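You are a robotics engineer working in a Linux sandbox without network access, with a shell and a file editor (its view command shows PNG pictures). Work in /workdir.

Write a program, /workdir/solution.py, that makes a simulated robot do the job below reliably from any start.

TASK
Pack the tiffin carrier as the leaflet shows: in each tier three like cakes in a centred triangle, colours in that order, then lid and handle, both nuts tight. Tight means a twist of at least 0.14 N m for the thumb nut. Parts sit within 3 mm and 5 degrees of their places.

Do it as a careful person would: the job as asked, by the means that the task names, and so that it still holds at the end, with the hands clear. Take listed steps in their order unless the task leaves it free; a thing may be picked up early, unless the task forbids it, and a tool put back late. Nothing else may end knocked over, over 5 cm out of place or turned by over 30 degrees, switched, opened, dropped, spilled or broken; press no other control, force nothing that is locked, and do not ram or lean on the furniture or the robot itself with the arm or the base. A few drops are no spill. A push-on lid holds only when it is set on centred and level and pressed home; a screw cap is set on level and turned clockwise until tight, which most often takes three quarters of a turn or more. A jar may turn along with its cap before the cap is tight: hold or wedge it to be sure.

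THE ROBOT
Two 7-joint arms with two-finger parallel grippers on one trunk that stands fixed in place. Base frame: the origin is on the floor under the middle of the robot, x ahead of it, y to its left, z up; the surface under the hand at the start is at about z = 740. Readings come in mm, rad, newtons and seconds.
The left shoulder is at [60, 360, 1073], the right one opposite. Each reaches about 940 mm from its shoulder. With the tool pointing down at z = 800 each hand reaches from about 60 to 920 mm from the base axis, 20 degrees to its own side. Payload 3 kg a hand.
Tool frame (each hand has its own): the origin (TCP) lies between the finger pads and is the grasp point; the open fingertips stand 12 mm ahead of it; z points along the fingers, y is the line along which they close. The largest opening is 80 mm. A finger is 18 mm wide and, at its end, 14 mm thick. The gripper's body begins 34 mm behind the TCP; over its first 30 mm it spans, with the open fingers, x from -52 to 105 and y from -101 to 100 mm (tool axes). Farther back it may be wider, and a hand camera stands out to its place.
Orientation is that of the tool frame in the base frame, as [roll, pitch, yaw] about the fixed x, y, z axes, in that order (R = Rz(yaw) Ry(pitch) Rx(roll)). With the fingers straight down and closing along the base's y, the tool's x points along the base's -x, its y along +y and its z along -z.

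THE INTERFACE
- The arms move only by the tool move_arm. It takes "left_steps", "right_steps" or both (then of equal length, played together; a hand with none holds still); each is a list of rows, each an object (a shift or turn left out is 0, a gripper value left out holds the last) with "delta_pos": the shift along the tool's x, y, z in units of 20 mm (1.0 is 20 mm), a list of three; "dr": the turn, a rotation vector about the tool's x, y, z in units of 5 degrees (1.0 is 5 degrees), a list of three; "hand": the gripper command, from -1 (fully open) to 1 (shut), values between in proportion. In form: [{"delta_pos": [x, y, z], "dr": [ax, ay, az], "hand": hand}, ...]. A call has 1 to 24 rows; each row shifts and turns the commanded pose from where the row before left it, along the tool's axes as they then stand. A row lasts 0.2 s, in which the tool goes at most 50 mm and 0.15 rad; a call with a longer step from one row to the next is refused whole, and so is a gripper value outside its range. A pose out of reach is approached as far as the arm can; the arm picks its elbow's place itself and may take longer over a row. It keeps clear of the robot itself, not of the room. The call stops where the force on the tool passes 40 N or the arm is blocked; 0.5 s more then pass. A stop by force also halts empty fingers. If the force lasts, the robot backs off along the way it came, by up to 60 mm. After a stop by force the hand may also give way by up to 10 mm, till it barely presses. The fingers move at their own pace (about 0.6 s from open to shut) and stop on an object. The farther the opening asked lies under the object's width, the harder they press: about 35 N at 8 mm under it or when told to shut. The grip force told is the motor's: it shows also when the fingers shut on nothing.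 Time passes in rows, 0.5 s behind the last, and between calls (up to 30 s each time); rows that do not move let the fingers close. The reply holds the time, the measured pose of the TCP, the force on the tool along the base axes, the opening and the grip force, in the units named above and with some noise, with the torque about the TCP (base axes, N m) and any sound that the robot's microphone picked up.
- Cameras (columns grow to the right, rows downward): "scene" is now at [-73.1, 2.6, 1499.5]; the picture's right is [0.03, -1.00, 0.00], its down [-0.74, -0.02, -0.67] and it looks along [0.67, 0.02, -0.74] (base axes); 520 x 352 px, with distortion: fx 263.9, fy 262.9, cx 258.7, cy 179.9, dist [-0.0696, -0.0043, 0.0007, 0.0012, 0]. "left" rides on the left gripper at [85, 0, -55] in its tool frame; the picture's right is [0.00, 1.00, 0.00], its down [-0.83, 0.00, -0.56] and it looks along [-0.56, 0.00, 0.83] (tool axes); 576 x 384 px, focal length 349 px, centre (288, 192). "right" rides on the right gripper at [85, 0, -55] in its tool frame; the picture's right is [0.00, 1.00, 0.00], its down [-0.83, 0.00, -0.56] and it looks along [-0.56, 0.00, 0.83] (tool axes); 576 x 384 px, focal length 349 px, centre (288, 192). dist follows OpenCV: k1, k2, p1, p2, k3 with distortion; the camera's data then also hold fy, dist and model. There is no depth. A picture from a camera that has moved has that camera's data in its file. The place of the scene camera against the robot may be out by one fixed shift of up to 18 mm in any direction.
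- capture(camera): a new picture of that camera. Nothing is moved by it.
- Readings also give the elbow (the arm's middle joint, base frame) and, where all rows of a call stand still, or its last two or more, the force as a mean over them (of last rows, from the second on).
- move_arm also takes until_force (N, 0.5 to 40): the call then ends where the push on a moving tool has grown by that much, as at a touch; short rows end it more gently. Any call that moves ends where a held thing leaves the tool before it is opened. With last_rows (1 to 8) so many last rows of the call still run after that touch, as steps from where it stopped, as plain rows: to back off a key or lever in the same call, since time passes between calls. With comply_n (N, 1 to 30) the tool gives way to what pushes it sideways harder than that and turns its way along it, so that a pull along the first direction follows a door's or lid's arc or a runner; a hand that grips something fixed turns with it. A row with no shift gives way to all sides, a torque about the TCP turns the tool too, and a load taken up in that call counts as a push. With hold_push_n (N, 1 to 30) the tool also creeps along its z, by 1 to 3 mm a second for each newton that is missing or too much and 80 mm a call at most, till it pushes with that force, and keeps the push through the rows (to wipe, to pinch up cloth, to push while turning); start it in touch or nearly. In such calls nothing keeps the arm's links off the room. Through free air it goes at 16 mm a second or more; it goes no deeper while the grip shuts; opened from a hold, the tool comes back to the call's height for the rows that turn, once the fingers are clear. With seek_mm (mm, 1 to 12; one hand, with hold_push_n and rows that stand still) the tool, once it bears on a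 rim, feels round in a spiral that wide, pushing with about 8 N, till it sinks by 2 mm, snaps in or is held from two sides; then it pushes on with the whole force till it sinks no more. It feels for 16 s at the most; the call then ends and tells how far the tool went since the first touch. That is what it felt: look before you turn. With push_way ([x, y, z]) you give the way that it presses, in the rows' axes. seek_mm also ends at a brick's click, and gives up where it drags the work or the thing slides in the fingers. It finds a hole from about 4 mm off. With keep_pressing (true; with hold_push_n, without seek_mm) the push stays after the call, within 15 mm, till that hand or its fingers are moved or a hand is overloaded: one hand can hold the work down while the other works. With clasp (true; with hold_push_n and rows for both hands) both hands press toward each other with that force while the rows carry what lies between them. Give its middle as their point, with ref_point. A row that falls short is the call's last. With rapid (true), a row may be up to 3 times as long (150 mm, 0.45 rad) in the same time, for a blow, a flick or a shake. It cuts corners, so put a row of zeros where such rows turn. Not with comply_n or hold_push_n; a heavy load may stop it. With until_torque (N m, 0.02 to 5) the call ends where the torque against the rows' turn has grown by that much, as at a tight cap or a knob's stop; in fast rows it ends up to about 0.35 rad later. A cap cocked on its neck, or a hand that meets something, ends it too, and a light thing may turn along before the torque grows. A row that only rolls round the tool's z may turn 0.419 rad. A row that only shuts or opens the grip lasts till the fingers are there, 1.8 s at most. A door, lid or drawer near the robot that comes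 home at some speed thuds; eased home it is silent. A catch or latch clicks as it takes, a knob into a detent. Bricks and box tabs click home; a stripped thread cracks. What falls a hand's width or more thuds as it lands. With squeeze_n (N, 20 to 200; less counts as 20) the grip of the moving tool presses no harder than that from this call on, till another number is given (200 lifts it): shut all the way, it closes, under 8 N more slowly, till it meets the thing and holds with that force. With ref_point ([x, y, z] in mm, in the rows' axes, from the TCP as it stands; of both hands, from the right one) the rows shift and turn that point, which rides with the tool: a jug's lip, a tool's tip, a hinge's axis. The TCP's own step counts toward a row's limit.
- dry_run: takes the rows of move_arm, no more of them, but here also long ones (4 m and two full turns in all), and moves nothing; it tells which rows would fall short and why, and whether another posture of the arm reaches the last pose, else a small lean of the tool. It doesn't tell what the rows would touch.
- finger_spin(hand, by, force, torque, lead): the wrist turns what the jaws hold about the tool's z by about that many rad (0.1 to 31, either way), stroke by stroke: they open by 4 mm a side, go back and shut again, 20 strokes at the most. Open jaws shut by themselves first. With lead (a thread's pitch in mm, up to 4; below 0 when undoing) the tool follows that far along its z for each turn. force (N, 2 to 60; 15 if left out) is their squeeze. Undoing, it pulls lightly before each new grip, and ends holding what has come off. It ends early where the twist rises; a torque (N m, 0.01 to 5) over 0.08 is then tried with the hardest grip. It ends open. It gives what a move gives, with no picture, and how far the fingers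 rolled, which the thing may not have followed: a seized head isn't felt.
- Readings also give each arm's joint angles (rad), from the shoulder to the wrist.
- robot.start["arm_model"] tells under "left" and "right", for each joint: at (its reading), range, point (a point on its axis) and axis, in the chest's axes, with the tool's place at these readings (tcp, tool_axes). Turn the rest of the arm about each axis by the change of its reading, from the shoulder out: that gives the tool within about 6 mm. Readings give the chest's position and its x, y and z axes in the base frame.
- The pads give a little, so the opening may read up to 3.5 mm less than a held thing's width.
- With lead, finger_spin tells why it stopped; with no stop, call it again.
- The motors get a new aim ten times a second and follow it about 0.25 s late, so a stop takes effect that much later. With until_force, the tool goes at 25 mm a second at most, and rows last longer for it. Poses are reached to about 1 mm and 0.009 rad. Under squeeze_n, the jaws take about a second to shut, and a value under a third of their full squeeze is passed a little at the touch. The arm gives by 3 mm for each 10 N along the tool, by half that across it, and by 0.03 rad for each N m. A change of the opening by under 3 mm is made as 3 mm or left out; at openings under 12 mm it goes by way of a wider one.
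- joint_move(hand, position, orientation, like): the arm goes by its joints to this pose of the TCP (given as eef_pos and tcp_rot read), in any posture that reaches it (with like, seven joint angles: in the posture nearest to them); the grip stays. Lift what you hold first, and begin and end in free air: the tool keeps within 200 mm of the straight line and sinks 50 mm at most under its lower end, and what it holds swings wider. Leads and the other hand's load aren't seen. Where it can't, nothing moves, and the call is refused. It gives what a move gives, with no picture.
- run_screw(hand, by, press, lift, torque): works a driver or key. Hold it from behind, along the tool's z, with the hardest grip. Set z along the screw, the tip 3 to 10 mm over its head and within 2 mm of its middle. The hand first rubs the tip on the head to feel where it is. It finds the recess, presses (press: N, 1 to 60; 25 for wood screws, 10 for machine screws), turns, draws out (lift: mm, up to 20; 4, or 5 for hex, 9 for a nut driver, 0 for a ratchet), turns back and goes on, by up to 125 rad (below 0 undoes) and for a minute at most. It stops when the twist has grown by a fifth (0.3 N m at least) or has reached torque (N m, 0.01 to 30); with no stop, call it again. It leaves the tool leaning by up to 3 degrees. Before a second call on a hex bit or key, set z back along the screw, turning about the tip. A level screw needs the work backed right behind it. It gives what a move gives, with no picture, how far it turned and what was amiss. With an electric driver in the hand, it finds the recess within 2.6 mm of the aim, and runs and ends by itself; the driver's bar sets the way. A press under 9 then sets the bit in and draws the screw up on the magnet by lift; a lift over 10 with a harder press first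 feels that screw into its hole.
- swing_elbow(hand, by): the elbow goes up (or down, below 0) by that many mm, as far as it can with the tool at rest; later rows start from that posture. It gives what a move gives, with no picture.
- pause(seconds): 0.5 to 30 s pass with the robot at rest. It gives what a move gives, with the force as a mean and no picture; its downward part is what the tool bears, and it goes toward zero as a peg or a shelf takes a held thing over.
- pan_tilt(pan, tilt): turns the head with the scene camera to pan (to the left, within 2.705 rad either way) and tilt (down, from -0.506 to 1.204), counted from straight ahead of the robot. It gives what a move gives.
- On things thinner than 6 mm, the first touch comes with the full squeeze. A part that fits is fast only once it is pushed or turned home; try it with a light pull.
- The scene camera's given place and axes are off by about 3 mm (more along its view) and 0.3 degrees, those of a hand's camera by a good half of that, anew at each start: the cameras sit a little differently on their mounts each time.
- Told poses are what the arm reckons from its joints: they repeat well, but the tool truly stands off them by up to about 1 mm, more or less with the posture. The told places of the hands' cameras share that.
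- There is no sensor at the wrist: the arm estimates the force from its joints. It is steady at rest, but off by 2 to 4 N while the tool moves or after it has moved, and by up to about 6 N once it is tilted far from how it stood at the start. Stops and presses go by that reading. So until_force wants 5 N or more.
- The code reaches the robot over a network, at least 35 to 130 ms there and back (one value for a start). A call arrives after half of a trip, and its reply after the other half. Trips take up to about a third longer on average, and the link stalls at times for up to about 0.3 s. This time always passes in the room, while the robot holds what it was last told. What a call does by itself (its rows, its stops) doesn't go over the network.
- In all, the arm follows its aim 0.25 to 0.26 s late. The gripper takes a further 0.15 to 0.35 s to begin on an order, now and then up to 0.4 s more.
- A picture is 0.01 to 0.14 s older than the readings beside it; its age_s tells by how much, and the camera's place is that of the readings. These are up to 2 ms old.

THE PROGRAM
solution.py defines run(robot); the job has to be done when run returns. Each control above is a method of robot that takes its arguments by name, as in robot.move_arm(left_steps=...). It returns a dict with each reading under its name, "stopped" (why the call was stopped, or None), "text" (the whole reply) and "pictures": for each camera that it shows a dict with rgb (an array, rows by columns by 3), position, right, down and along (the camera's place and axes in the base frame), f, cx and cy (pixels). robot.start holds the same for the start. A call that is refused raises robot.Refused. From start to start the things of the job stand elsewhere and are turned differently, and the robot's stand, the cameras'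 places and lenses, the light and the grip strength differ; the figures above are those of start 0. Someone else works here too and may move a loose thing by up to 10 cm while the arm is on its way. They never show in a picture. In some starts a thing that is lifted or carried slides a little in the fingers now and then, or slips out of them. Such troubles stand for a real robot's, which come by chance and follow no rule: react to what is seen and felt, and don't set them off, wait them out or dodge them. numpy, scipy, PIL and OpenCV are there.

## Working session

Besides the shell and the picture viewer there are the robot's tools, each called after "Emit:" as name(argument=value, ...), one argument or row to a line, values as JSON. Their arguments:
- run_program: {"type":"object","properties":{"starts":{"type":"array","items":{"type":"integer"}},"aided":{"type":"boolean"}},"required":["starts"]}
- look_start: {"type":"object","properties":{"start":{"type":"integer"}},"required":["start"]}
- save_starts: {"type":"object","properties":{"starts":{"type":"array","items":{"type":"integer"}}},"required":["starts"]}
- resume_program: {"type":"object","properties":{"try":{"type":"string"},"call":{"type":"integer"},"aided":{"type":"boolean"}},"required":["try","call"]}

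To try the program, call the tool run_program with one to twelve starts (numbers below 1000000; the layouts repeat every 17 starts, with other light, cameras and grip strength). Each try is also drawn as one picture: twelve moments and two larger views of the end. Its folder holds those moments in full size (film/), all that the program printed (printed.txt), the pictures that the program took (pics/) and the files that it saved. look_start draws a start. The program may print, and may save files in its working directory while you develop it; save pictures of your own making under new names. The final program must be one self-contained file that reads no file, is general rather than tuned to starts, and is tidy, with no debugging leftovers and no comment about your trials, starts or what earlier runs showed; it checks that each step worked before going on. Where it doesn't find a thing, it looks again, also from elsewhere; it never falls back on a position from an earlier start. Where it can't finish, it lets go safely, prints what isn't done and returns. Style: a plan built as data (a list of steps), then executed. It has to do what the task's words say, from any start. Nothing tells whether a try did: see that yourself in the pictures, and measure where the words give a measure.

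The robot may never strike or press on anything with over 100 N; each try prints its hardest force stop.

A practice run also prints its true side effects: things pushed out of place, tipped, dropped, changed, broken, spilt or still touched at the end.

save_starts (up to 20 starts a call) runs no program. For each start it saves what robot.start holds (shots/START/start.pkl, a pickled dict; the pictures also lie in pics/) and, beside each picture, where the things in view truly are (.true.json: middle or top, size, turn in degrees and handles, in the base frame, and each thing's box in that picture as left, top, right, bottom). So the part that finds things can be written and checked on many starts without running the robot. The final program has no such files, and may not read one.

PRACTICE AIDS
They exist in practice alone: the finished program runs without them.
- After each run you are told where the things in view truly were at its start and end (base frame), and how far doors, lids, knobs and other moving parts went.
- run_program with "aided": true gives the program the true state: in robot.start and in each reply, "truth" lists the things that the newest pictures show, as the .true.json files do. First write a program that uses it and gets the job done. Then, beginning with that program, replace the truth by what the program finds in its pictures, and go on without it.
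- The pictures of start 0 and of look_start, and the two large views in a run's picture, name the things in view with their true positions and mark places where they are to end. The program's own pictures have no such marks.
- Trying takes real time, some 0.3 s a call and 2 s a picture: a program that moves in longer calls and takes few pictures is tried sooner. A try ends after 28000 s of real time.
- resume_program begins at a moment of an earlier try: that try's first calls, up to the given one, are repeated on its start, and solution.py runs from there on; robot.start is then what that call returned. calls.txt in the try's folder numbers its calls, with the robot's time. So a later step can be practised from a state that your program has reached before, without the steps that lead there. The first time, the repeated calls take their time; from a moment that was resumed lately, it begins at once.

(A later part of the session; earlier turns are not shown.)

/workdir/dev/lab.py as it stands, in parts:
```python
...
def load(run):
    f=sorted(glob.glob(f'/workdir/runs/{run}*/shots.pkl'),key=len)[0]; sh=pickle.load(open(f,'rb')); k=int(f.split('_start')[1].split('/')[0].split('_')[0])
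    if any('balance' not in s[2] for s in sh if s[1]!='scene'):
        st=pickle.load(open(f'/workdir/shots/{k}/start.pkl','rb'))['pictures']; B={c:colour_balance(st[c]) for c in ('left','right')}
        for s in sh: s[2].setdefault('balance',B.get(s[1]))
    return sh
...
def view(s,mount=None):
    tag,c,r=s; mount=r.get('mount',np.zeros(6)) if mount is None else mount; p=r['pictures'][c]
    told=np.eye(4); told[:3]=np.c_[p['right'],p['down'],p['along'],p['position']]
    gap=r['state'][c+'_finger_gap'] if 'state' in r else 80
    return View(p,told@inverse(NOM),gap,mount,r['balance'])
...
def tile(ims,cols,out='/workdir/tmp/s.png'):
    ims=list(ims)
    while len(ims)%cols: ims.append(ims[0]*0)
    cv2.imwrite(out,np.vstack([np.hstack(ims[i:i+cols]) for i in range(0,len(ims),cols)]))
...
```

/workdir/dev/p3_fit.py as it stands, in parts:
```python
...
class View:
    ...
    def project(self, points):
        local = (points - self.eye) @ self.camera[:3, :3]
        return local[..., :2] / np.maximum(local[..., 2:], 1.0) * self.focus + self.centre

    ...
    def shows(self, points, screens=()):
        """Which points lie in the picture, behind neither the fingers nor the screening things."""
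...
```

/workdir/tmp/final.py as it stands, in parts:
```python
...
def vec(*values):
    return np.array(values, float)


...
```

```bash
cd /workdir && sed -n 260,500p dev/p6_hands.py
```

```text
        """Stands the thing on a free spot that suits the purpose, where the carrier will not hem it in."""
        def suitable(spot):
            clear = all(lane(carried(spot, thing.kind.skin)) > 12 for lane in lanes.values())
            return clear and (not suits or suits(spot))

        def spots():
            pickers = {pick.arm for pick in self.picks(thing, thing.pose, grasps)}
            for arms in [[arm] for arm in self.arms if arm in pickers] + [self.arms]:
                yield from itertools.islice(filter(suitable, self.free_spots(thing, arms)), 40)

        def plan():
            return self.transfer(thing, thing.pose, (spot @ attitude for spot in spots()), grasps, [self.site.skin])

        self.clear_way(thing, lanes)
        grasps = GRIPS[thing.kind].grasps if attitude is AS_IT_LIES else GRIPS[thing.kind].fine
        way = plan()
        if way:
            self.find_moved(self.look_at(way.arm, place_of(way.goal), 380))
        way = self.take(thing, plan)
        if not way:
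            self.refusals[thing.kind] += 1
            raise Trouble(f'there is no way to fetch the {thing.kind.name}')
        self.lift(way.arm)
        self.stand(way.arm, way.goal)

    def stand_up(self, fallen, kind):
        """Tips a thing that lies on its side so far back that it drops onto its foot when let go."""
        def tippable(where):
            return any(self.picks(fallen, where, GRIPS[fallen.kind].fine))

        if not tippable(fallen.pose):
            self.set_aside(fallen, {}, suits=tippable)
        self.set_aside(fallen, {}, attitude=NEARLY_UPRIGHT)
        standing = Thing(kind, levelled(fallen.pose @ ON_ITS_SIDE))
        self.things = [*self.others(fallen), standing]
        self.ground(standing)
        self.locate(self.nearest_arm(standing.place), standing)

    def stand(self, arm, goal):
        self.travel(arm, raised(goal @ inverse(arm.hold), 25))
        self.check_grip(arm)
        self.lower(arm, goal)
        self.let_go(arm)

    def free_hand(self, arm):
        """Stands whatever the hand still carries on the table, and takes the hand out of the way."""
        load = arm.load
        if load and load.place[2] > TABLE + TRAY_TOP + 2 and (arm.holding or self.has_load(arm)):
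            arm.move(raised(arm.pose, 15), stride=5)
            spots = (self.stance(arm, load.kind, spot, inverse(arm.hold), GRIPS[load.kind].released, self.cloud(load))
                     for spot in self.free_spots(load, [arm]))
            spot = next(filter(None, spots), None)
            if spot:
                self.stand(arm, spot.tool @ arm.hold)
        arm.load = None
        if arm.holding or load and load.kind in CAKES:
            arm.set_gap(arm.gap + 9)
        self.park(arm)

    def withdraw(self):
        for arm in sorted(self.arms, key=lambda arm: arm.place[2]):
            self.free_hand(arm)

    def calibrate(self, arm, thing):
        """Finds how the camera truly sits on the hand, by viewing a thing from several sides."""
        screens, middle = self.others(thing), thing.place + thing.kind.height / 3 * UP
        views = [self.look_at(arm, middle, 270, aside * arm.sign, lean)
                 for aside, lean in ((80, -12), (0, 15), (0, -25), (-90, -12), (-175, -12))]
        # A camera that is off along its line of sight shows the thing as if it stood higher or lower.
        guesses = [Thing(thing.kind, raised(thing.pose, rise)) for rise in (0, -6, 6)]
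        sightings = [max((sighting(guess, view, screens, side=10) for guess in guesses), key=lambda found: found.seen)
                     for view in views]
        correction = fit({thing: STANDING}, views, screens, view_spread=0.3, mount_spread=2,
                         drifts=[thing.place - found.place for found in sightings])
        if not thing.confirmed or thing.seen < 0.85 * sum(found.seen for found in sightings):
            raise Trouble(f'the views of the {thing.kind.name} do not agree')
        arm.mount = arm.mount + correction
        LOG('mount', arm, arm.mount * [1, 1, 1, 57.3, 57.3, 57.3], thing)  # DEV


# ---------------------------------------------------------------- making room for the carrier

RODS = FRAME.skin[FRAME.skin[:, 2] > DISH_RIM + 1]
FRAME_OUTLINE = np.vstack([circle(65, 0, 36), *(circle(14, 0, 8, (x, 0)) for x in HOLES)])


def effort(start, end):
    """How far the frame's rim travels from one pose to another."""
    return norm(twist_between(start, end) * (1, 1, 0, 0, 0, 90))


def slide_poses(start, end):
    twist = twist_between(start, end)
    return [nudged(start, share * twist) for share in np.linspace(0, 1, int(effort(start, end) / 20) + 2)]


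def track_of(start, end):
    """Points on the table that the frame passes over."""
    return np.vstack([carried(where, FRAME_OUTLINE) for where in slide_poses(start, end)])[:, :2]


def goals_around(start):
    return [shifted(start, (x, y, 0)) @ pose(yaw=turn)
            for x in range(-300, 61, 20) for y in range(-360, 361, 20) for turn in (0, -45, 45, -90, 90)]


class Site(Hands):
    """Slides the frame, which is too heavy to be carried by its rim, to where the hands can work on it."""

    def within_grasp(self, thing):
        """A search for a lane by which a hand gets at the thing past given points, other loose things apart."""
        gap, fixed = GRIPS[thing.kind].opened, self.cloud(self.one(FRAME), *self.movable())
        lanes = [functools.partial(self.clearance, arm, tool, gap) for arm, tool in self.approaches(thing)]

        def lane_past(points):
            found = next((lane for lane in lanes if lane(points) > 8 and lane(fixed) > 3), None)
            lanes.sort(key=lambda lane: lane is not found)
            return found
        return lane_past

    def strain_at(self, site):
        """How much the arms would have to stretch for a carrier at this site."""
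        centre, *rods = carried(site, [(x, 0, 0) for x in (0, *HOLES)])
        near, far = sorted(level_distance(centre, arm.shoulder) for arm in self.arms)
        rod = max(min(level_distance(rod, arm.shoulder) for arm in self.arms) for rod in rods)
        return 8 * max(0, far - EASY_REACH) + 15 * max(0, rod - ROD_REACH, near - EASY_REACH)

    def slide_grip(self, goal, gone=(), margin=1.0):
        """The best grip that slides the frame all the way to the goal, once some things are gone; or None."""
        frame = self.one(FRAME)
        cloud, poses = self.cloud(frame, *gone), slide_poses(frame.pose, goal)

        def leads_there(pick):
            arm, tools = pick.arm, [where @ inverse(frame.pose) @ pick.tool for where in poses]
            wrist_flips = np.abs(np.diff([arm.wrist_turn(tool) for tool in tools])).max() > 90
            if wrist_flips or min(map(arm.ease, tools)) < 2 * margin:
                return False
            return all(self.clearance(arm, tool, pick.gap, np.vstack([cloud, carried(where, RODS)])) > margin
                       for tool, where in zip(tools, poses))

        picks = self.picks(frame, frame.pose, GRIPS[FRAME].grasps, *gone)
        return next(filter(leads_there, sorted(picks, key=lambda pick: pick.cost + tilt_of(pick.tool))), None)

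    def plan_slide(self, lanes_past, strain, drawback):
        """The best goal for the frame, with the things on its track.

        strain(goal) and drawback(goal, those things) add to the cost of the slide itself.
        """
        frame, best = self.one(FRAME), Clearing(np.inf, self.one(FRAME).pose, [])
        feet = {thing: cKDTree(thing.skin[:, :2]) for thing in self.others(frame)}
        yielding = {thing for thing, lane_past in lanes_past.items() if lane_past(frame.skin)}
        standing = track_of(frame.pose, frame.pose)
        margins = {thing: min(foot.query(standing)[0].min() - 1, 30 if thing in yielding else 14)
                   for thing, foot in feet.items()}
        goals = goals_around(frame.pose)
        efforts = np.array([effort(frame.pose, goal) for goal in goals])
        costs = efforts / 2 + 60 * (efforts > 1) + [strain(goal) + 10 * self.whim() for goal in goals]
        for cost, goal in sorted(zip(costs, goals), key=lambda choice: choice[0]):
            if cost >= best.cost:
                break
            track = track_of(frame.pose, goal)
            blockers = [thing for thing, foot in feet.items()
                        if foot.query(track, distance_upper_bound=30)[0].min() < margins[thing]]
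            cost += sum(100 + 300 * self.refusals[thing.kind] for thing in blockers)
            if cost < best.cost and set(blockers) <= yielding and self.inside_table(place_of(goal)) > 100:
                cost += drawback(goal, blockers)
                if cost < best.cost and (effort(frame.pose, goal) < 1 or self.slide_grip(goal, blockers, margin=3.5)):
                    best = Clearing(cost, goal, blockers)
        return best

    def plan_detour(self, lanes_past):
        """A slide to where neither the tray nor the leaflet stands between the frame and a good site."""
        frame = self.one(FRAME)
        fixtures = cKDTree(self.cloud(frame, *self.movable())[:, :2])

        def passable(start, end):
            return fixtures.query(track_of(start, end), distance_upper_bound=30)[0].min() > 20

        sites = sorted(goals_around(frame.pose), key=lambda site: self.strain_at(site) + effort(frame.pose, site) / 2)
        site = next((site for site in sites if passable(site, site)), frame.pose)
        return self.plan_slide(lanes_past, lambda _: 0, lambda goal, _: 0 if passable(goal, site) else np.inf)

    def slide_frame(self, slide, lanes):
        frame, start = self.one(FRAME), self.one(FRAME).pose
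        if effort(start, slide.aim) < 1:
            return
        track = cKDTree(track_of(start, slide.aim))

        def off_track(points):
            return track.query(points[:, :2])[0].min() - 30

        for thing in sorted(slide.blockers, key=lambda thing: thing.place[0]):
            if off_track(thing.skin) < 0:
                self.set_aside(thing, {**lanes, frame: off_track})
        way = self.take(frame, lambda: self.slide_grip(slide.aim) if effort(start, frame.pose) < 10 else None)
        if not way or min(off_track(thing.skin) for thing in self.others(frame)) < -28:
            raise Trouble('the frame cannot be slid as planned')
        for where in slide_poses(frame.pose, slide.aim):
            way.arm.move(where @ inverse(way.arm.hold), stride=8)
        self.let_go(way.arm)
        self.locate(way.arm, frame)

    def make_room(self):
        """Chooses the carrier's site and slides the frame there, having fetched what the carrier would hem in."""
        frame = self.one(FRAME)

        def hemmed_in(site, gone):
            carrier = carried(site, CARRIER.skin)
            return [thing for thing, lane_past in lanes_past.items()
                    if thing not in gone and not lane_past(carrier) and lane_past(carrier[:0])]

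        def burden(site, gone):
            return sum(100 if lanes_past[thing](frame.skin) else 400 for thing in hemmed_in(site, gone))

        for rounds_left in range(9, -1, -1):
            lanes_past = {thing: self.within_grasp(thing) for thing in self.movable()}
            slide = self.plan_slide(lanes_past, self.strain_at, burden)
            if rounds_left and self.strain_at(slide.aim) > 250:
                detour = self.plan_detour(lanes_past)
                if effort(frame.pose, detour.aim) > 1:
                    self.slide_frame(detour, {})
                    continue
            self.site = Thing(CARRIER, slide.aim)
            trapped = hemmed_in(slide.aim, slide.blockers)
            thing = min(trapped, key=lambda thing: not lanes_past[thing](frame.skin), default=None)
            if not thing or not rounds_left:
                break
            lane_past = lanes_past[thing]
            siding = self.plan_slide(lanes_past, lambda _: 0,
                                     lambda goal, _: 0 if lane_past(carried(goal, FRAME.skin)) else np.inf)
            self.slide_frame(siding, {thing: lane_past(carried(siding.aim, FRAME.skin))})
            self.set_aside(thing, {})
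        self.slide_frame(slide, {})
```

```bash
cd /workdir && cat dev/p7_pack.py
```

```text
# ---------------------------------------------------------------- packing

# How far a thing may be off in a fit: a part of the carrier, one just set down, one in the hand.
NUDGED, JUST_SET, CAKE_SET = (1.5, 0.4, 0.1, 0.5), (3, 2, 1, 2), (3, 0.02, 0.1, 1)
IN_HAND, CAKE_IN_HAND = (2, 2, 1.5, 3), (0.2, 0.3, 0.1, 1)
THREADING_TRIES = [(0, 0, 0)] * 3 + [(1.3, 0, 0), (-1.3, 0, 0), (0, 1.3, 0), (0, -1.3, 0)]
STROKE, TIGHT, TIGHT_ENOUGH = 114.0, 0.2, 0.16


class Packer(Site):
    """Builds the carrier up, one part at a time."""

    def __init__(self, robot):
        super().__init__(robot)
        self.retakes = Counter()

    def find_parts(self):
        for shift in ((0, 0, 0), (-40, 60, -30), (30, -70, 10)):
            self.survey(vec(*shift))
            if self.packed:
                self.find_carrier()
            if not self.missing():
                return
        raise Trouble('not found: ' + ', '.join(self.missing()))

    def gauge_cameras(self):
        for arm in self.arms:
            big = [thing for thing in self.things if thing.kind in (FRAME, *TIERS)]
            nearest = min(big, key=lambda thing: level_distance(thing.place, arm.shoulder) + 100 * self.whim())
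            self.calibrate(arm, nearest)

    def ready_frame(self):
        self.make_room()
        frame = self.one(FRAME)
        for arm in self.arms:
            self.calibrate(arm, frame)
        if toward(yaw_of(frame.pose) + 90)[0] < 0:
            frame.pose = frame.pose @ pose(yaw=180)
        self.packed, self.site = [frame], Thing(CARRIER, frame.pose)

    def find_carrier(self):
        """Finds the carrier anew, and any cake that has fallen into its top tier."""
        top = self.carrier()[-1]
        arm = self.nearest_arm(top.place)
        views = [self.look_at(arm, top.place + 30 * UP, 300, aside * arm.sign, -25) for aside in (10, -80)]
        chart = Chart(views, top.place - 200, top.place + 200)
        top_kind = FITTED_HANDLE if top.kind is HANDLE else top.kind
        found = next(self.recognise(top_kind, chart, self.others(*self.packed), top.place[2]), None)
        if found:
            self.follow(top, found.pose)
        for kind in CAKES if top.kind in TIERS else ():
            for cake in self.recognise(kind, chart, self.things, top.place[2] + TIER_FLOOR):
                if kind.name in self.missing() and level_distance(cake.place, top.place) < 50:
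                    self.things.append(cake)
                    self.packed.append(cake)
        self.inspect(arm)

    def recover(self):
        """Frees both hands and takes stock afresh; an empty frame may have to be drawn near again."""
        self.restlessness = 3.0
        self.withdraw()
        unfilled = len(self.packed) == 1
        if unfilled:
            self.packed = []
        self.find_parts()
        for kind, fallen_kind in FALLEN.items():
            for fallen in self.loose(fallen_kind):
                self.stand_up(fallen, kind)
        if unfilled:
            self.ready_frame()

    def carrier(self):
        """The parts by which the carrier's place is told: the frame, the top of the stack and the handle."""
        stack = sorted((thing for thing in self.packed if thing.kind in (*TIERS, LID)), key=lambda part: part.place[2])
        return [self.one(FRAME), *stack[-1:], *self.packed_of(HANDLE)]

    def follow(self, part, where, but=()):
        """Shifts and turns the packed things over the table so that this part comes to `where`."""
        turn = wrap(yaw_of(where) - yaw_of(part.pose), 180) if part.kind.period else 0
        change = pose(place_of(where) * (1, 1, 0), turn) @ pose(-part.place * (1, 1, 0))
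        for thing in self.packed:
            if thing not in but:
                thing.pose = change @ thing.pose

    def centre_frame(self, part):
        """Takes the frame, of which little shows, to stand right under a part that its rods hold."""
        frame = self.one(FRAME)
        self.follow(frame, pose(part.place, yaw_of((part if part.kind.period else frame).pose)), but=self.others(frame))

    def fit_carrier(self, views, fresh=()):
        """Measures the carrier anew, together with fresh parts that have just been set on it."""
        parts = [part for part in self.carrier() if part not in fresh]
        frame, top, known = parts[0], parts[-1], {thing: thing.pose for thing in self.packed}
        if level_distance(frame.place, top.place) > (4 if top.kind is LID else 2.5):
            self.centre_frame(top)
        shift = common_shift(parts, views[0], self.things, side=7)
        if norm(shift) > 1.2:
            self.follow(top, shifted(top.pose, shift))
        if self.packed_of(NUT) and len(views) > 1:
            # Tightening a nut may have turned the handle against the frame.
            fit({top: JUST_SET}, views, self.others(top), view_spread=0.2)
            self.centre_frame(top)
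            search(frame, views, self.others(frame), side=1.5, yaw=1)
        for thing in fresh:
            if thing.kind in CAKES:
                self.ground(thing)
            search(thing, views[:1], self.others(thing), side=6)
        freedom = dict.fromkeys(parts, NUDGED)
        freedom.update({thing: CAKE_SET if thing.kind in CAKES else JUST_SET for thing in fresh})
        before = Thing(top.kind, top.pose)
        fit(freedom, views, self.others(*freedom), view_spread=0.2)
        self.follow(before, top.pose, but=freedom)
        LOG('carrier', self.arms[0], *freedom)  # DEV
        if not max(parts, key=lambda part: part.seen).confirmed:
            for thing, where in known.items():
                thing.pose = where
            raise Trouble('the carrier is not where it was')

    def inspect(self, arm, fresh=()):
        top = self.carrier()[-1].place * (1, 1, 0.5) + (TABLE + ROD_TOP) / 2 * UP
        self.fit_carrier([self.look_at(arm, top, 230, aside * arm.sign, -22) for aside in (10, -80)], fresh)

    def sight_load(self, arm):
        """Measures how the load sits in the fingers; returns the view and how far the load had tipped."""
        self.check_grip(arm)
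        view, load = arm.look(), arm.load
        kept, slid = Thing(load.kind, load.pose), Thing(load.kind, load.pose)
        search_in_hand(slid, view, GRIPS[load.kind].play)
        for trial in (kept, slid):
            fit({trial: CAKE_IN_HAND if load.kind in CAKES else IN_HAND}, [view])
        best = slid if slid.seen > 1.15 * kept.seen else kept
        LOG('sight', arm, load, kept, slid)  # DEV
        if not best.confirmed:
            raise Trouble(f'the {load.kind.name} cannot be made out in the hand')
        tipped = math.degrees(norm(twist_between(load.pose, best.pose)[3:]))
        load.pose = best.pose
        arm.take_up(load)
        return view, tipped

    def thread(self, arm, over_seat):
        """Gets the load's holes over the tips of the rods, taking aim anew and a little aside after each miss."""
        load = arm.load
        meeting = ROD_TOP - (EAR_UNDER if load.kind in TIERS else 0)

        def sunk(depth):
            return arm.place[2] < over_seat(meeting - depth)[2, 3]

        for misses, aside in enumerate(THREADING_TRIES):
            if misses > 1 and load.kind is NUT:
                # A rod hardly shows against the handle, so the later tries go by the hole round it.
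                self.centre_frame(self.one(HANDLE))
            aside = carried(pose(yaw=heading_of(arm.pose)), aside)
            arm.settle(shifted(over_seat(meeting + 7), aside), within=0.45)
            LOG('aligned', arm, twist_between(arm.pose, over_seat(meeting + 7)) * [1, 1, 1, 57, 57, 57])  # DEV
            caught = arm.press(shifted(over_seat(meeting - 9), aside), 6 if load.kind is NUT else 8, stride=2)
            level = self.sight_load(arm)[1] < 2.5
            LOG('engaged', arm, caught, load)  # DEV
            if level and load.kind is not NUT and not caught:
                return
            if level and load.kind is NUT and caught:
                if not sunk(3.1):
                    # A clockwise turn under a light push lets the nut find the thread, which then holds it.
                    turned = arm.pose @ pose(yaw=np.clip(WRIST_RANGE + arm.wrist_turn(arm.pose), 5, 40))
                    arm.play(arm.rows(turned, stride=16) + [{}], hold_push_n=6)
                    LOG('twisted', arm, load)  # DEV
                if sunk(2):
                    return
            arm.move(over_seat(meeting + 18), stride=8)
            self.fit_carrier([self.sight_load(arm)[0]])
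        raise Trouble(f'the {load.kind.name} does not go onto the rods')

    def put(self, arm, base, seat):
        """Brings the load over its seat, aligns it by sight and lowers it there."""
        load, frame = arm.load, self.one(FRAME)

        def over_seat(height):
            goal = levelled(base.pose) @ seat
            return raised(goal, frame.place[2] + height - goal[2, 3]) @ inverse(arm.hold)

        self.travel(arm, over_seat(OVER_RODS))
        self.fit_carrier([self.sight_load(arm)[0]])
        if load.kind.period or load.kind is NUT:
            self.thread(arm, over_seat)
        else:
            arm.settle(over_seat(ROD_TOP + 4), within=0.8)
            arm.move(over_seat(base.place[2] - frame.place[2] + TIER_RIM + 12), stride=15)
            self.fit_carrier([self.sight_load(arm)[0]])
        if load.kind is not NUT:
            self.lower(arm, levelled(base.pose) @ seat)
        LOG('seated', arm, carried(inverse(base.pose), load.place))  # DEV
        self.let_go(arm)
        load.pose = levelled(base.pose) @ pose(place_of(seat))
        self.packed.append(load)

    def bring(self, things, base, seat):
        """Takes the handiest of these things to the seat on the base; returns the arm that did it."""
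        kind = things[0].kind

        def way_from(where, thing):
            goal = raised(levelled(base.pose) @ pose(seat), CAKE_DROP * (kind in CAKES))
            return self.transfer(thing, where, [goal], GRIPS[kind].fine)

        def direct_way(thing):
            return None if self.on_tray_edge(thing) else way_from(thing.pose, thing)

        thing = min(things, key=lambda thing: getattr(direct_way(thing), 'cost', np.inf))
        for _ in range(4):
            way = direct_way(thing)
            if way and (kind.period or kind is NUT):
                self.inspect(way.arm)
            way = way and self.take(thing, lambda: direct_way(thing))
            if way:
                self.packed = [other for other in self.packed if other is not thing]
                self.lift(way.arm)
                self.put(way.arm, base, pose(seat, yaw_of(way.goal) - yaw_of(base.pose)))
                return way.arm
            if thing in self.packed:
                break
            LOG('staging', self.arms[0], thing)  # DEV
            self.clear_way(thing, {})
            if not direct_way(thing):
                self.set_aside(thing, {}, suits=lambda spot: way_from(spot, thing))
        raise Trouble(f'no arm can pack the {kind.name}')

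    def fill(self, kind, base_kind, seats):
        """Brings things of a kind to their seats on the base until each seat is seen to be filled."""
        base = self.one(base_kind)

        def sits(thing, seat):
            miss = carried(inverse(levelled(base.pose)), thing.place) - seat
            tolerance = 4.5 if kind.period else min(3.0, 2.2 + 0.4 * self.retakes[thing])
            return thing.confirmed and norm(miss[:2]) < tolerance and abs(miss[2]) < 2.5 and tilt_of(thing.pose) < 3

        placed = self.packed_of(kind)
        if placed:
            self.inspect(self.nearest_arm(base.place), placed)
        for _ in range(len(seats) + 5):
            strays = [thing for thing in placed if not any(sits(thing, seat) for seat in seats)]
            empty = [seat for seat in seats if not any(sits(thing, seat) for thing in placed)]
            LOG('fill', self.arms[0], kind.name, [np.round(carried(inverse(levelled(base.pose)), t.place), 1).tolist() for t in placed], len(strays))  # DEV
            if not empty:
                return
            if strays:
                empty.sort(key=lambda seat: norm(carried(base.pose, seat) - strays[0].place))
                self.retakes[strays[0]] += 1
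            arm = self.bring(strays[:1] or self.loose(kind), base, empty[0])
            placed = self.packed_of(kind)
            self.inspect(arm, placed)
        raise Trouble(f'a {kind.name} does not stay in its place')

    def sight_nut(self, arm, nut, tool):
        """Measures a nut, and the carrier that may have turned along with it; returns its height over the handle."""
        views, handle, known = [], self.one(HANDLE), nut.place
        for turn in (STROKE, 0):
            self.travel(arm, raised(tool @ pose(yaw=turn), 45))
            views.append(arm.look())
        search(nut, views, side=7)
        turned = Thing(HANDLE, shifted(handle.pose, nut.place - known))
        search(turned, views, [nut], yaw=40, pivot=nut.place)
        search(turned, views, [nut], side=2, yaw=1)
        fit({nut: (3, 5, 1, 1), turned: JUST_SET}, views, view_spread=0.2)
        LOG('nut', arm, nut, turned)  # DEV
        if not nut.confirmed:
            self.packed.remove(nut)
        if not (nut.confirmed and turned.confirmed):
            raise Trouble('the thumb nut is not seen on its rod')
        self.follow(handle, turned.pose, but=[nut])
        return nut.place[2] - turned.place[2] - BAR_TOP

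    def screw_down(self, arm, nut, grasp, turns):
        """Turns a nut stroke by stroke until it stalls twice running; after so many turns it must be down."""
        start, turned, stalls = nut.pose, 0.0, 0
        while stalls < 2:
            if turned > turns + 2:
                raise Trouble('the thumb nut does not grow tight')
            arm.move(grasp())
            reply = arm.call('finger_spin', hand=arm.side, by=math.radians(STROKE), lead=THREAD_PITCH,
                             torque=TIGHT if turned < turns + 0.5 else TIGHT_ENOUGH)
            LOG('stroke', arm, reply['fingers rolled'], reply['stopped'])  # DEV
            if reply['stopped'] and 'twist' not in reply['stopped']:
                raise Trouble(f'the thumb nut cannot be turned: {reply["stopped"]}')
            stalls = stalls + 1 if reply['stopped'] else 0
            turned += reply['fingers rolled'] / math.tau
            nut.pose = raised(start, -THREAD_PITCH * min(turned, turns - 1))

    def fasten(self, x):
        """Sets a nut on the rod at x and turns it tight, in strokes that keep the fingers off the handle."""
        frame = self.one(FRAME)

        def nut_on_rod():
            rod = carried(frame.pose, (x, 0, 0))
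            return next((nut for nut in self.packed_of(NUT) if level_distance(nut.place, rod) < 20), None)

        def stroke_start(heading):
            return tool_pose(nut.place + NUT_GRIP * UP, heading + STROKE / 2)

        def stroke_ease(way):
            return min(way[0].ease(stroke_start(way[1] - turn)) for turn in (0, STROKE / 2, STROKE))

        if not nut_on_rod():
            self.bring(self.loose(NUT), frame, vec(x, 0, NUT_START))
        nut = nut_on_rod()
        headings = yaw_of(frame.pose), yaw_of(frame.pose) + 180
        arm, heading = max(itertools.product(self.arms, headings), key=stroke_ease)
        grasp = functools.partial(stroke_start, heading)
        self.make_way_for(arm)
        arm.set_gap(GRIPS[NUT].opened)
        height = self.sight_nut(arm, nut, grasp())
        arm.settle(raised(grasp(), 15), within=0.8)
        if arm.press(grasp(), 8):
            raise Trouble('the fingers met something above the thumb nut')
        arm.settle(grasp())
        self.screw_down(arm, nut, grasp, height / THREAD_PITCH)
        arm.move(raised(arm.pose, 45), stride=12)
        if self.sight_nut(arm, nut, grasp()) > 2.5:
            raise Trouble('the thumb nut is not down on the handle')
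```

```bash
cd /workdir && cat dev/lab.py tmp/v.py dev/mkresume.py dev/resume.py dev/build.sh; ls runs/080_start204; tail -40 runs/080_start204/printed.txt | cut -c1-250
```

```text
import sys,pickle,glob,os
sys.path.insert(0,'/workdir/dev')
for f in sorted(glob.glob('/workdir/dev/p[0-9]_*.py')): exec(compile(open(f).read(),f,'exec'))
np.set_printoptions(suppress=True,precision=2,linewidth=170)
def load(run):
    f=sorted(glob.glob(f'/workdir/runs/{run}*/shots.pkl'),key=len)[0]; sh=pickle.load(open(f,'rb')); k=int(f.split('_start')[1].split('/')[0].split('_')[0])
    if any('balance' not in s[2] for s in sh if s[1]!='scene'):
        st=pickle.load(open(f'/workdir/shots/{k}/start.pkl','rb'))['pictures']; B={c:colour_balance(st[c]) for c in ('left','right')}
        for s in sh: s[2].setdefault('balance',B.get(s[1]))
    return sh
NOM=np.eye(4); _a=math.atan2(85,125); NOM[:3]=np.c_[[0,1,0],[-math.cos(_a),0,-math.sin(_a)],[-math.sin(_a),0,math.cos(_a)],[85,0,-55]]
def view(s,mount=None):
    tag,c,r=s; mount=r.get('mount',np.zeros(6)) if mount is None else mount; p=r['pictures'][c]
    told=np.eye(4); told[:3]=np.c_[p['right'],p['down'],p['along'],p['position']]
    gap=r['state'][c+'_finger_gap'] if 'state' in r else 80
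    return View(p,told@inverse(NOM),gap,mount,r['balance'])
def draw(v,bodies,screens=(),zoom=2,fitted=True,crop=None):
    im=np.clip(v.rgb[...,::-1],0,255).astype(np.uint8); im=cv2.resize(im,None,fx=zoom,fy=zoom,interpolation=cv2.INTER_CUBIC)
    cam=v.camera
    if fitted and hasattr(v,'fitted'): v.camera=v.fitted
    sol=list(bodies)+list(screens); allp=[]
    for b in bodies:
        P,T,W=v.edges_of(b,sol)
        if not len(P): continue
        X=carried(b.pose,P); t,n,tr=v.find_edges(X,T@b.pose[:3,:3].T,W,1.5); uv=v.project(X); allp.append(uv)
        ok=(np.abs(((t-uv)*n).sum(1))<1)&(tr>.3)
        for u,o in zip(uv,ok): cv2.circle(im,tuple(((u+.5)*zoom*16-8).astype(int)),10,(255,0,0) if o else (0,0,255),-1,cv2.LINE_AA,4)
    v.camera=cam
    if crop and allp:
        a=np.vstack(allp); c=(a.min(0)+a.max(0))/2*zoom; h=(a.max(0)-a.min(0)).max()/2*zoom+12*zoom
        M=np.array([[1,0,h-c[0]],[0,1,h-c[1]]])*(crop/2/h); im=cv2.warpAffine(im,M,(crop,crop),flags=cv2.INTER_LINEAR)
    return np.ascontiguousarray(im[::-1,::-1])
def tile(ims,cols,out='/workdir/tmp/s.png'):
    ims=list(ims)
    while len(ims)%cols: ims.append(ims[0]*0)
    cv2.imwrite(out,np.vstack([np.hstack(ims[i:i+cols]) for i in range(0,len(ims),cols)]))
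def desc(b): return '%s yaw %.2f tilt %.2f sup %.2f n %d'%(place_of(b.pose),yaw_of(b.pose),tilt_of(b.pose),b.support,b.seen)
def groups(items):
    """items: (body, views). Per edge group: least-squares outward and upward offset in mm."""
    G={}
    for b,views in items:
        for v in views:
            cam=v.camera; v.camera=v.fitted
            for k,e in enumerate(b.kind.edges(carried(inverse(b.pose),v.eye))):
                if not len(e.points): continue
                X=carried(b.pose,e.points); s=v.shows(X,[b])
                if s.sum()<2: continue
                X=X[s]; T=e.tangents[s]@b.pose[:3,:3].T; t,n,tr=v.find_edges(X,T,np.tile(e.tint,(len(X),1)),2.5); uv=v.project(X)
                out=np.cross(T,UP); vert=norm(out)<.3
                out[vert]=np.cross(T,v.eye-X)[vert]; out=unit(out)
                G.setdefault(k,[]).append(np.c_[((v.project(X+out)-uv)*n).sum(1),((v.project(X+UP)-uv)*n).sum(1),((t-uv)*n).sum(1),tr])
            v.camera=cam
    for k,g in G.items():
        g=np.vstack(g); x=np.zeros(2)
        for c in (2,1,.7,.5,.5,.5):
            w=g[:,3]/(1+((g[:,2]-g[:,:2]@x)/c)**2)**2
            x=np.linalg.solve(g[:,:2].T@(g[:,:2]*w[:,None])+np.eye(2)*.05,g[:,:2].T@(w*g[:,2]))
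        r=g[:,2]-g[:,:2]@x; ok=(np.abs(r)<1)&(g[:,3]>.3)
        print(' group',k,'n',len(g),'out %.2f up %.2f'%tuple(x),'inl %.2f rms %.2f'%(ok.mean(),np.sqrt((r[ok]**2).mean()) if ok.any() else 0))
def survey_shots(k): return load(f'{"009" if k<9 else "010"}_start{k}')
def true_things(shots):
    out=[]
    for s in shots:
        for t in s[2].get('truth',[]):
            if not any(u['name']==t['name'] and norm(np.subtract(u['centre'],t['centre']))<12 for u in out): out.append(t)
    return out
KEY={'frame':'frame','green tier':'tier','pink tier':'tier','cream tier':'tier','lid':'lid','handle':'handle','thumb nut':'nut','red cake':'ang','green cake':'pandan','yellow cake':'apam'}
def match(thing,T):
    c=[t for t in T if KEY.get(thing.kind.name,'#') in t['name']]
    if not c: return None
    t=min(c,key=lambda t:norm(vec(*t['centre'][:2])-thing.place[:2]))
    return np.r_[thing.place[:2]-t['centre'][:2],thing.place[2]-(t['centre'][2]-t['size'][2]/2),wrap(yaw_of(thing.pose)-t['yaw'],180) if thing.kind.period else 0]
KINDS={k.name:k for k in STOCK}
class FakeRobot:
    def __init__(s,state):
        s.start={'chest position':[0,0,1073],'pictures':{c:{'rgb':np.zeros((8,8,3),np.uint8),'f':349,'cx':288,'cy':192,'right':[0,1,0],'down':[1,0,0],'along':[0,0,-1],'position':[500,0,1000]} for c in ('left','right')},**state}
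def room_at(shot,cls=None):
    r=shot[2]; H=(cls or Packer)(FakeRobot(r['state']))
    for n,p,packed,held in r['things']:
        t=Thing(KINDS[n],p); H.things.append(t)
        if packed: H.packed.append(t)
        if held: H.held=t
    H.table_top=np.float32([[390,-620],[1090,-620],[1090,680],[390,680]]).reshape(-1,1,2)
    return H
def LOG(*a): pass
exec(open('/workdir/dev/lab.py').read())
sh=load(sys.argv[1]); ims=[]
for i in eval(sys.argv[2]):
    H=room_at(sh[i]); v=view(sh[i]); things=[t for t in H.things if t.kind.edges] if len(sys.argv)>5 else []
    im=draw(v,things,zoom=float(sys.argv[4])); cv2.putText(im,str(i),(5,25),0,.8,(0,255,255),2); ims.append(im)
tile(ims,int(sys.argv[3]))
"""python3 dev/mkresume.py RUN SHOT FIRST_STEP LAST_STEP [recover]: wrapper that restores the believed state."""
exec(open('/workdir/dev/lab.py').read())
sh=load(sys.argv[1]); i=int(sys.argv[2]); r=sh[i][2]
H=room_at(sh[0]); H.read_survey([view(s) for s in sh[:8]])
last={s[1]:s[2] for s in sh[:i+1]}
things=[(n,np.round(p,4).tolist(),bool(k)) for n,p,k,h in r['things']]
open('/workdir/dev/resume.py','w').write(f'''

def run(robot):
    robot.start.setdefault('chest position', [0, 0, 1073])
    robot.start['pictures'] = {{c: robot.capture(camera=c)['pictures'][c] for c in ('left', 'right')}}
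    H = Packer(robot); ROOM.append(H)
    K = {{k.name: k for k in STOCK}}
    for n, p, k in {things}:
        H.things.append(Thing(K[n], np.array(p)))
        if k: H.packed.append(H.things[-1])
    H.table_top = np.float32({H.table_top.tolist()})
    for arm, m, b in zip(H.arms, {[last[c]['mount'].tolist() for c in ('left','right')]}, {[last[c]['balance'].tolist() for c in ('left','right')]}):
        arm.mount, arm.balance = np.array(m), np.array(b)
    if H.packed: H.site = Thing(CARRIER, H.packed[0].pose)
    try:
        if {len(sys.argv)>5}: print(carry_out(H, Step('recover', Packer.recover)))
        for step in PLAN[{sys.argv[3]}:{sys.argv[4]}] + [LAST_STEP]:
            ok = carry_out(H, step); print(step.name, ok)
            if not ok: break
    finally: save()
''')


def run(robot):
    robot.start.setdefault('chest position', [0, 0, 1073])
    robot.start['pictures'] = {c: robot.capture(camera=c)['pictures'][c] for c in ('left', 'right')}
    H = Packer(robot); ROOM.append(H)
    K = {k.name: k for k in STOCK}
    for n, p, k in [('tray', [[1.0, 0.0, 0.0, 624.0], [0.0, 1.0, 0.0, -182.0], [0.0, 0.0, 1.0, 740.0], [0.0, 0.0, 0.0, 1.0]], False), ('leaflet', [[0.9994, -0.0349, 0.0, 954.0], [0.0349, 0.9994, 0.0, 164.0], [0.0, 0.0, 1.0, 740.0], [0.0, 0.0, 0.0, 1.0]], False), ('frame', [[-0.6093, 0.793, 0.0019, 660.266], [-0.793, -0.6093, -0.0028, 80.2486], [-0.001, -0.0032, 1.0, 740.1426], [0.0, 0.0, 0.0, 1.0]], True), ('lid', [[-0.5909, 0.8067, 0.0006, 661.5132], [-0.8067, -0.5909, -0.003, 79.7967], [-0.002, -0.0023, 1.0, 874.9464], [0.0, 0.0, 0.0, 1.0]], True), ('handle', [[-0.5946, 0.804, -0.0004, 661.1535], [-0.804, -0.5946, 0.0, 80.512], [-0.0002, 0.0003, 1.0, 904.3027], [0.0, 0.0, 0.0, 1.0]], True), ('green tier', [[-0.611, 0.7916, 0.0009, 661.536], [-0.7916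, -0.611, -0.0017, 81.3784], [-0.0008, -0.0018, 1.0, 748.579], [0.0, 0.0, 0.0, 1.0]], True), ('pink tier', [[-0.6039, 0.7971, 0.0005, 661.4003], [-0.7971, -0.6039, -0.0006, 81.1962], [-0.0002, -0.0008, 1.0, 790.5451], [0.0, 0.0, 0.0, 1.0]], True), ('cream tier', [[-0.5945, 0.8041, -0.0016, 661.5378], [-0.8041, -0.5945, -0.0001, 80.158], [-0.001, 0.0012, 1.0, 832.7577], [0.0, 0.0, 0.0, 1.0]], True), ('thumb nut', [[-0.6093, 0.793, 0.0, 612.1341], [-0.793, -0.6093, 0.0, 17.6043], [0.0, 0.0, 1.0, 916.1426], [0.0, 0.0, 0.0, 1.0]], True), ('thumb nut', [[-0.5867, 0.8098, -0.0052, 708.704], [-0.8098, -0.5867, -0.001, 142.5153], [-0.0039, 0.0037, 1.0, 909.9949], [0.0, 0.0, 0.0, 1.0]], True), ('red cake', [[-0.6106, 0.7919, -0.0001, 682.2686], [-0.7919, -0.6106, 0.0001, 65.2999], [0.0, 0.0001, 1.0, 756.6551], [0.0, 0.0, 0.0, 1.0]], True), ('red cake', [[-0.6105, 0.792, 0.0, 637.298], [-0.792, -0.6105, 0.0, 71.1271], [0.0, -0.0, 1.0, 756.6549], [0.0, 0.0, 0.0, 1.0]], True), ('red cake', [[-0.6107, 0.7919, 0.0, 665.0058], [-0.7919, -0.6107, -0.0, 106.7911], [-0.0, -0.0, 1.0, 756.6554], [0.0, 0.0, 0.0, 1.0]], True), ('green cake', [[-0.6046, 0.7965, -0.0001, 636.5728], [-0.7965, -0.6046, 0.0001, 70.8006], [0.0, 0.0002, 1.0, 798.7296], [0.0, 0.0, 0.0, 1.0]], True), ('green cake', [[-0.6051, 0.7961, -0.0001, 664.7852], [-0.7961, -0.6051, 0.0003, 106.2939], [0.0002, 0.0002, 1.0, 798.7315], [0.0, 0.0, 0.0, 1.0]], True), ('green cake', [[-0.605, 0.7962, 0.0002, 681.9948], [-0.7962, -0.605, -0.0002, 65.6759], [-0.0, -0.0002, 1.0, 798.7317], [0.0, 0.0, 0.0, 1.0]], True), ('yellow cake', [[-0.5941, 0.8044, 0.0002, 664.0528], [-0.8044, -0.5941, 0.0002, 105.4701], [0.0003, -0.0, 1.0, 840.4681], [0.0, 0.0, 0.0, 1.0]], True), ('yellow cake', [[-0.5939, 0.8045, 0.0007, 682.5639], [-0.8045, -0.5939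, -0.0002, 64.9016], [0.0003, -0.0006, 1.0, 840.4683], [0.0, 0.0, 0.0, 1.0]], True), ('yellow cake', [[-0.5936, 0.8047, -0.0001, 638.2484], [-0.8047, -0.5936, -0.0001, 70.4627], [-0.0002, -0.0, 1.0, 840.4681], [0.0, 0.0, 0.0, 1.0]], True)]:
        H.things.append(Thing(K[n], np.array(p)))
        if k: H.packed.append(H.things[-1])
    H.table_top = np.float32([[[824.0, -542.0]], [[1162.0, -540.0]], [[1178.0, -538.0]], [[1180.0, -528.0]], [[1180.0, -52.0]], [[1178.0, 530.0]], [[1176.0, 692.0]], [[976.0, 742.0]], [[496.0, 742.0]], [[494.0, 740.0]], [[494.0, -538.0]], [[496.0, -540.0]], [[522.0, -542.0]]])
    for arm, m, b in zip(H.arms, [[2.3284378293535664, -0.03911338786503288, -3.2233201692852425, -0.004187206014364021, -0.000790644168045092, 0.003947685532000752], [-0.5077038799883015, -0.9464526888328292, -1.9334865703077648, 0.0017463557313452545, 0.002581842349515581, -0.0031094562429943382]], [[0.7858502389329551, 0.9266299040804511, 1.0004666671207296], [1.0977863423950616, 1.0378506625530564, 1.0239925539002992]]):
        arm.mount, arm.balance = np.array(m), np.array(b)
    if H.packed: H.site = Thing(CARRIER, H.packed[0].pose)
    try:
        if True: print(carry_out(H, Step('recover', Packer.recover)))
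        for step in PLAN[12:13] + [LAST_STEP]:
            ok = carry_out(H, step); print(step.name, ok)
            if not ok: break
    finally: save()
#!/bin/sh
cd /workdir; cat dev/p[0-9]_*.py dev/rec.py dev/$1 > solution.py; python3 -m py_compile solution.py
calls.txt
film
film.png
log.txt
notes.txt
pics
printed.txt
shots.pkl
solution.py
first thumb nut: the right arm stopped short: stopped in row 4 (right hand): the held thing left the tool; the commanded pose is now the measured one
second thumb nut: the left arm stopped short: stopped in row 6 (left hand): the held thing left the tool; the commanded pose is now the measured one
second thumb nut: not found: thumb nut
second thumb nut: not found: thumb nut
second thumb nut: not found: thumb nut
second thumb nut: not found: thumb nut
second thumb nut: not found: thumb nut
second thumb nut: not found: thumb nut
second thumb nut: not found: thumb nut
second thumb nut: not found: thumb nut
second thumb nut: not found: thumb nut
Not done: second thumb nut
```

```bash
cd /workdir && python3 tmp/v.py 080_start204 "[160,161,162,163,164,165]" 2 1.3 && grep -n "155[0-9]\.\|156[0-9]\.\|157[0-9]\." runs/080_start204/calls.txt | cut -c1-160 | head -30
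```

```text
746:746 1550.1 s move_arm
747:747 1551.6 s move_arm
748:748 1553.7 s move_arm
749:749 1554.7 s move_arm
750:750 1557.5 s move_arm
751:751 1559.4 s move_arm
752:752 1560.8 s move_arm
753:753 1560.9 s capture
754:754 1563.0 s move_arm
755:755 1563.1 s capture
756:756 1565.8 s move_arm
757:757 1565.9 s capture
758:758 1568.1 s move_arm
759:759 1568.2 s capture
760:760 1571.1 s move_arm
761:761 1572.7 s move_arm
762:762 1574.6 s move_arm
763:763 1574.7 s capture
764:764 1576.9 s move_arm
765:765 1577.0 s capture
766:766 1579.7 s move_arm
767:767 1579.8 s capture
```

View /workdir/tmp/s.png

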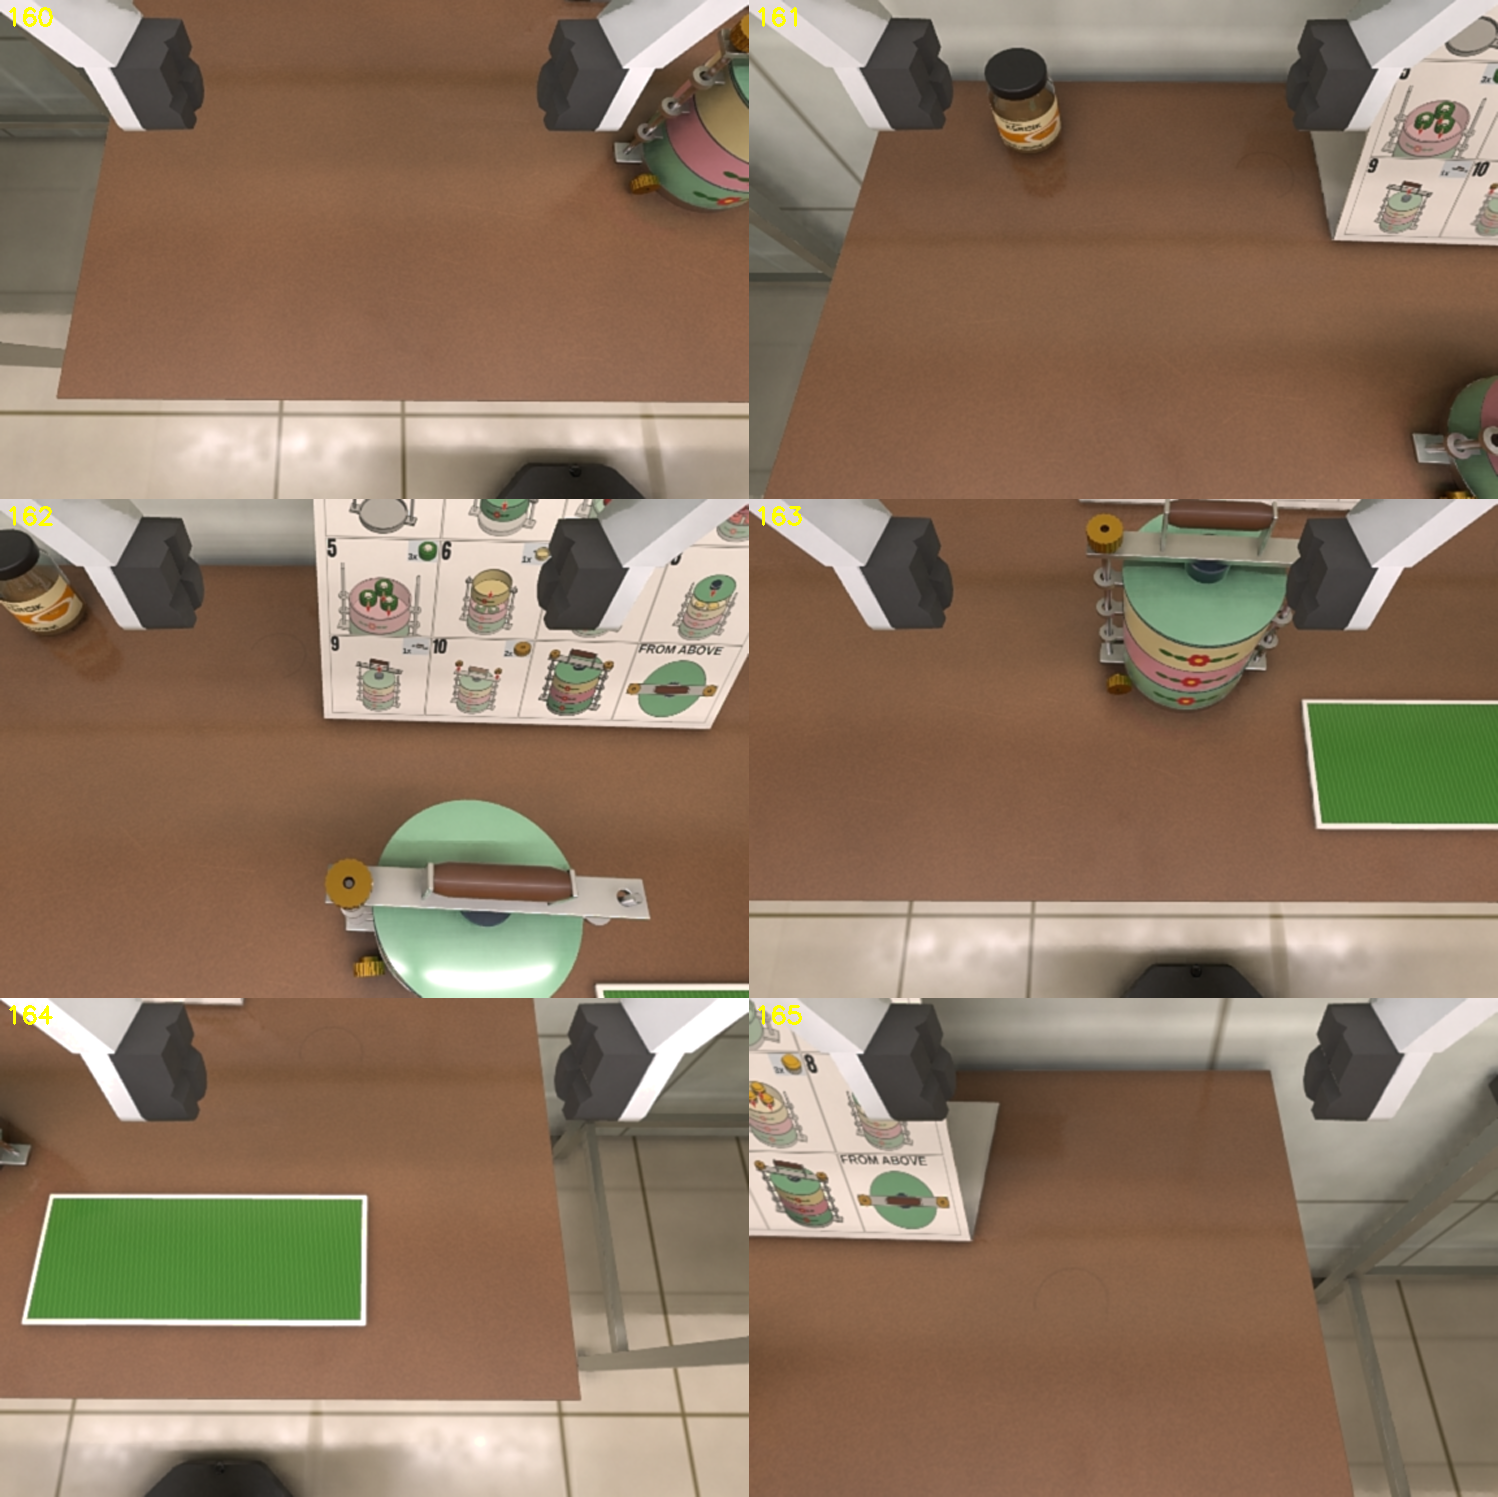

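```bash
cd /workdir && ls runs | grep -c start; for d in runs/0[5-8]*; do f=$d/printed.txt; [ -f $f ] && grep -H "held thing left\|not in the hand" $f | cut -c1-110; done | sed 's/runs\///; s/printed.txt//; s/stopped short: stopped//' ; ls -d runs/0[5-8]* | wc -l
```

```text
211
051_start3/:stand the frame within reach: the left arm  in row 7 (left h
052_start20/:stand the frame within reach: the right arm  in row 4 (righ
052_start20/:stand the frame within reach: the right arm  in row 3 (righ
052_start20/:stand the frame within reach: the right arm  in row 1 (righ
052_start26/:stand the frame within reach: the left arm  in row 4 (left 
052_start26/:three green cakes: the green cake is not in the hand
052_start46/:three red cakes: the red cake is not in the hand
052_start46/:three red cakes: the red cake is not in the hand
052_start46/:three green cakes: the green cake is not in the hand
055_start25/:pink tier onto the rods: the right arm  in row 6 (right han
055_start35/:handle: the left arm  in row 4 (left hand): the held thing 
055_start36/:handle: the handle is not in the hand
055_start36/:handle: the handle is not in the hand
055_start58/:three yellow cakes: the yellow cake is not in the hand
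059_start55/:stand the frame within reach: the left arm  in row 3 (left 
064_start105/:stand the frame within reach: the right arm  in row 4 (rig
064_start105/:lid: the left arm  in row 4 (left hand): the held thing le
064_start109/:handle: the left arm  in row 9 (left hand): the held thing
067_start115/:stand the frame within reach: the left arm  in row 3 (left
067_start115/:stand the frame within reach: the left arm  in row 5 (left
068_start123/:handle: the left arm  in row 4 (left hand): the held thing
068_start126/:lid: the left arm  in row 5 (left hand): the held thing le
068_start126/:lid: the left arm  in row 4 (left hand): the held thing le
071_start140/:first thumb nut: the right arm  in row 4 (right hand): the
071_start141/:lid: the left arm  in row 4 (left hand): the held thing le
071_start141/:lid: the left arm  in row 1 (left hand): the held thing le
071_start141/:second thumb nut: the left arm  in row 4 (left hand): the 
071_start151/:second thumb nut: the left arm  in row 3 (left hand): the 
078_start243/:first thumb nut: the left arm  in row 7 (left hand): the h
078_start254/:lid: the left arm  in row 4 (left hand): the held thing le
078_start254/:handle: the left arm  in row 7 (left hand): the held thing
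078_start272/:cream tier onto the rods: the left arm  in row 4 (left han
078_start277/:second thumb nut: the right arm  in row 4 (right hand): th
078_start277/:second thumb nut: the right arm  in row 4 (right hand): th
078_start277/:second thumb nut: the left arm  in row 5 (left hand): the 
078_start281/:lid: the left arm  in row 4 (left hand): the held thing le
078_start284/:green tier onto the rods: the left arm  in row 4 (left han
080_start204/:first thumb nut: the right arm  in row 4 (right hand): the
080_start204/:second thumb nut: the left arm  in row 6 (left hand): the 
080_start206/:second thumb nut: the left arm  in row 4 (left hand): the 
080_start227/:pink tier onto the rods: the right arm  in row 4 (right ha
134
```

```bash
cd /workdir && cat > tmp/t130.py <<'E'
exec(open('/workdir/dev/lab.py').read())
sh=load('080_start204'); ims=[]
for i in range(160,176):
    v=view(sh[i]); p=vec(606,172,753)[None]
    if v.shows(p)[0]:
        u=v.project(p)[0]; im=np.clip(v.rgb[...,::-1],0,255).astype(np.uint8)
        M=np.array([[5,0,150-5*u[0]],[0,5,150-5*u[1]]]); c=cv2.warpAffine(im,M,(300,300),flags=cv2.INTER_CUBIC)[::-1,::-1].copy()
        cv2.putText(c,str(i),(5,25),0,.8,(0,255,255),2); ims.append(c)
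tile(ims,4)
E
python3 tmp/t130.py
```

```text
(no output)
```

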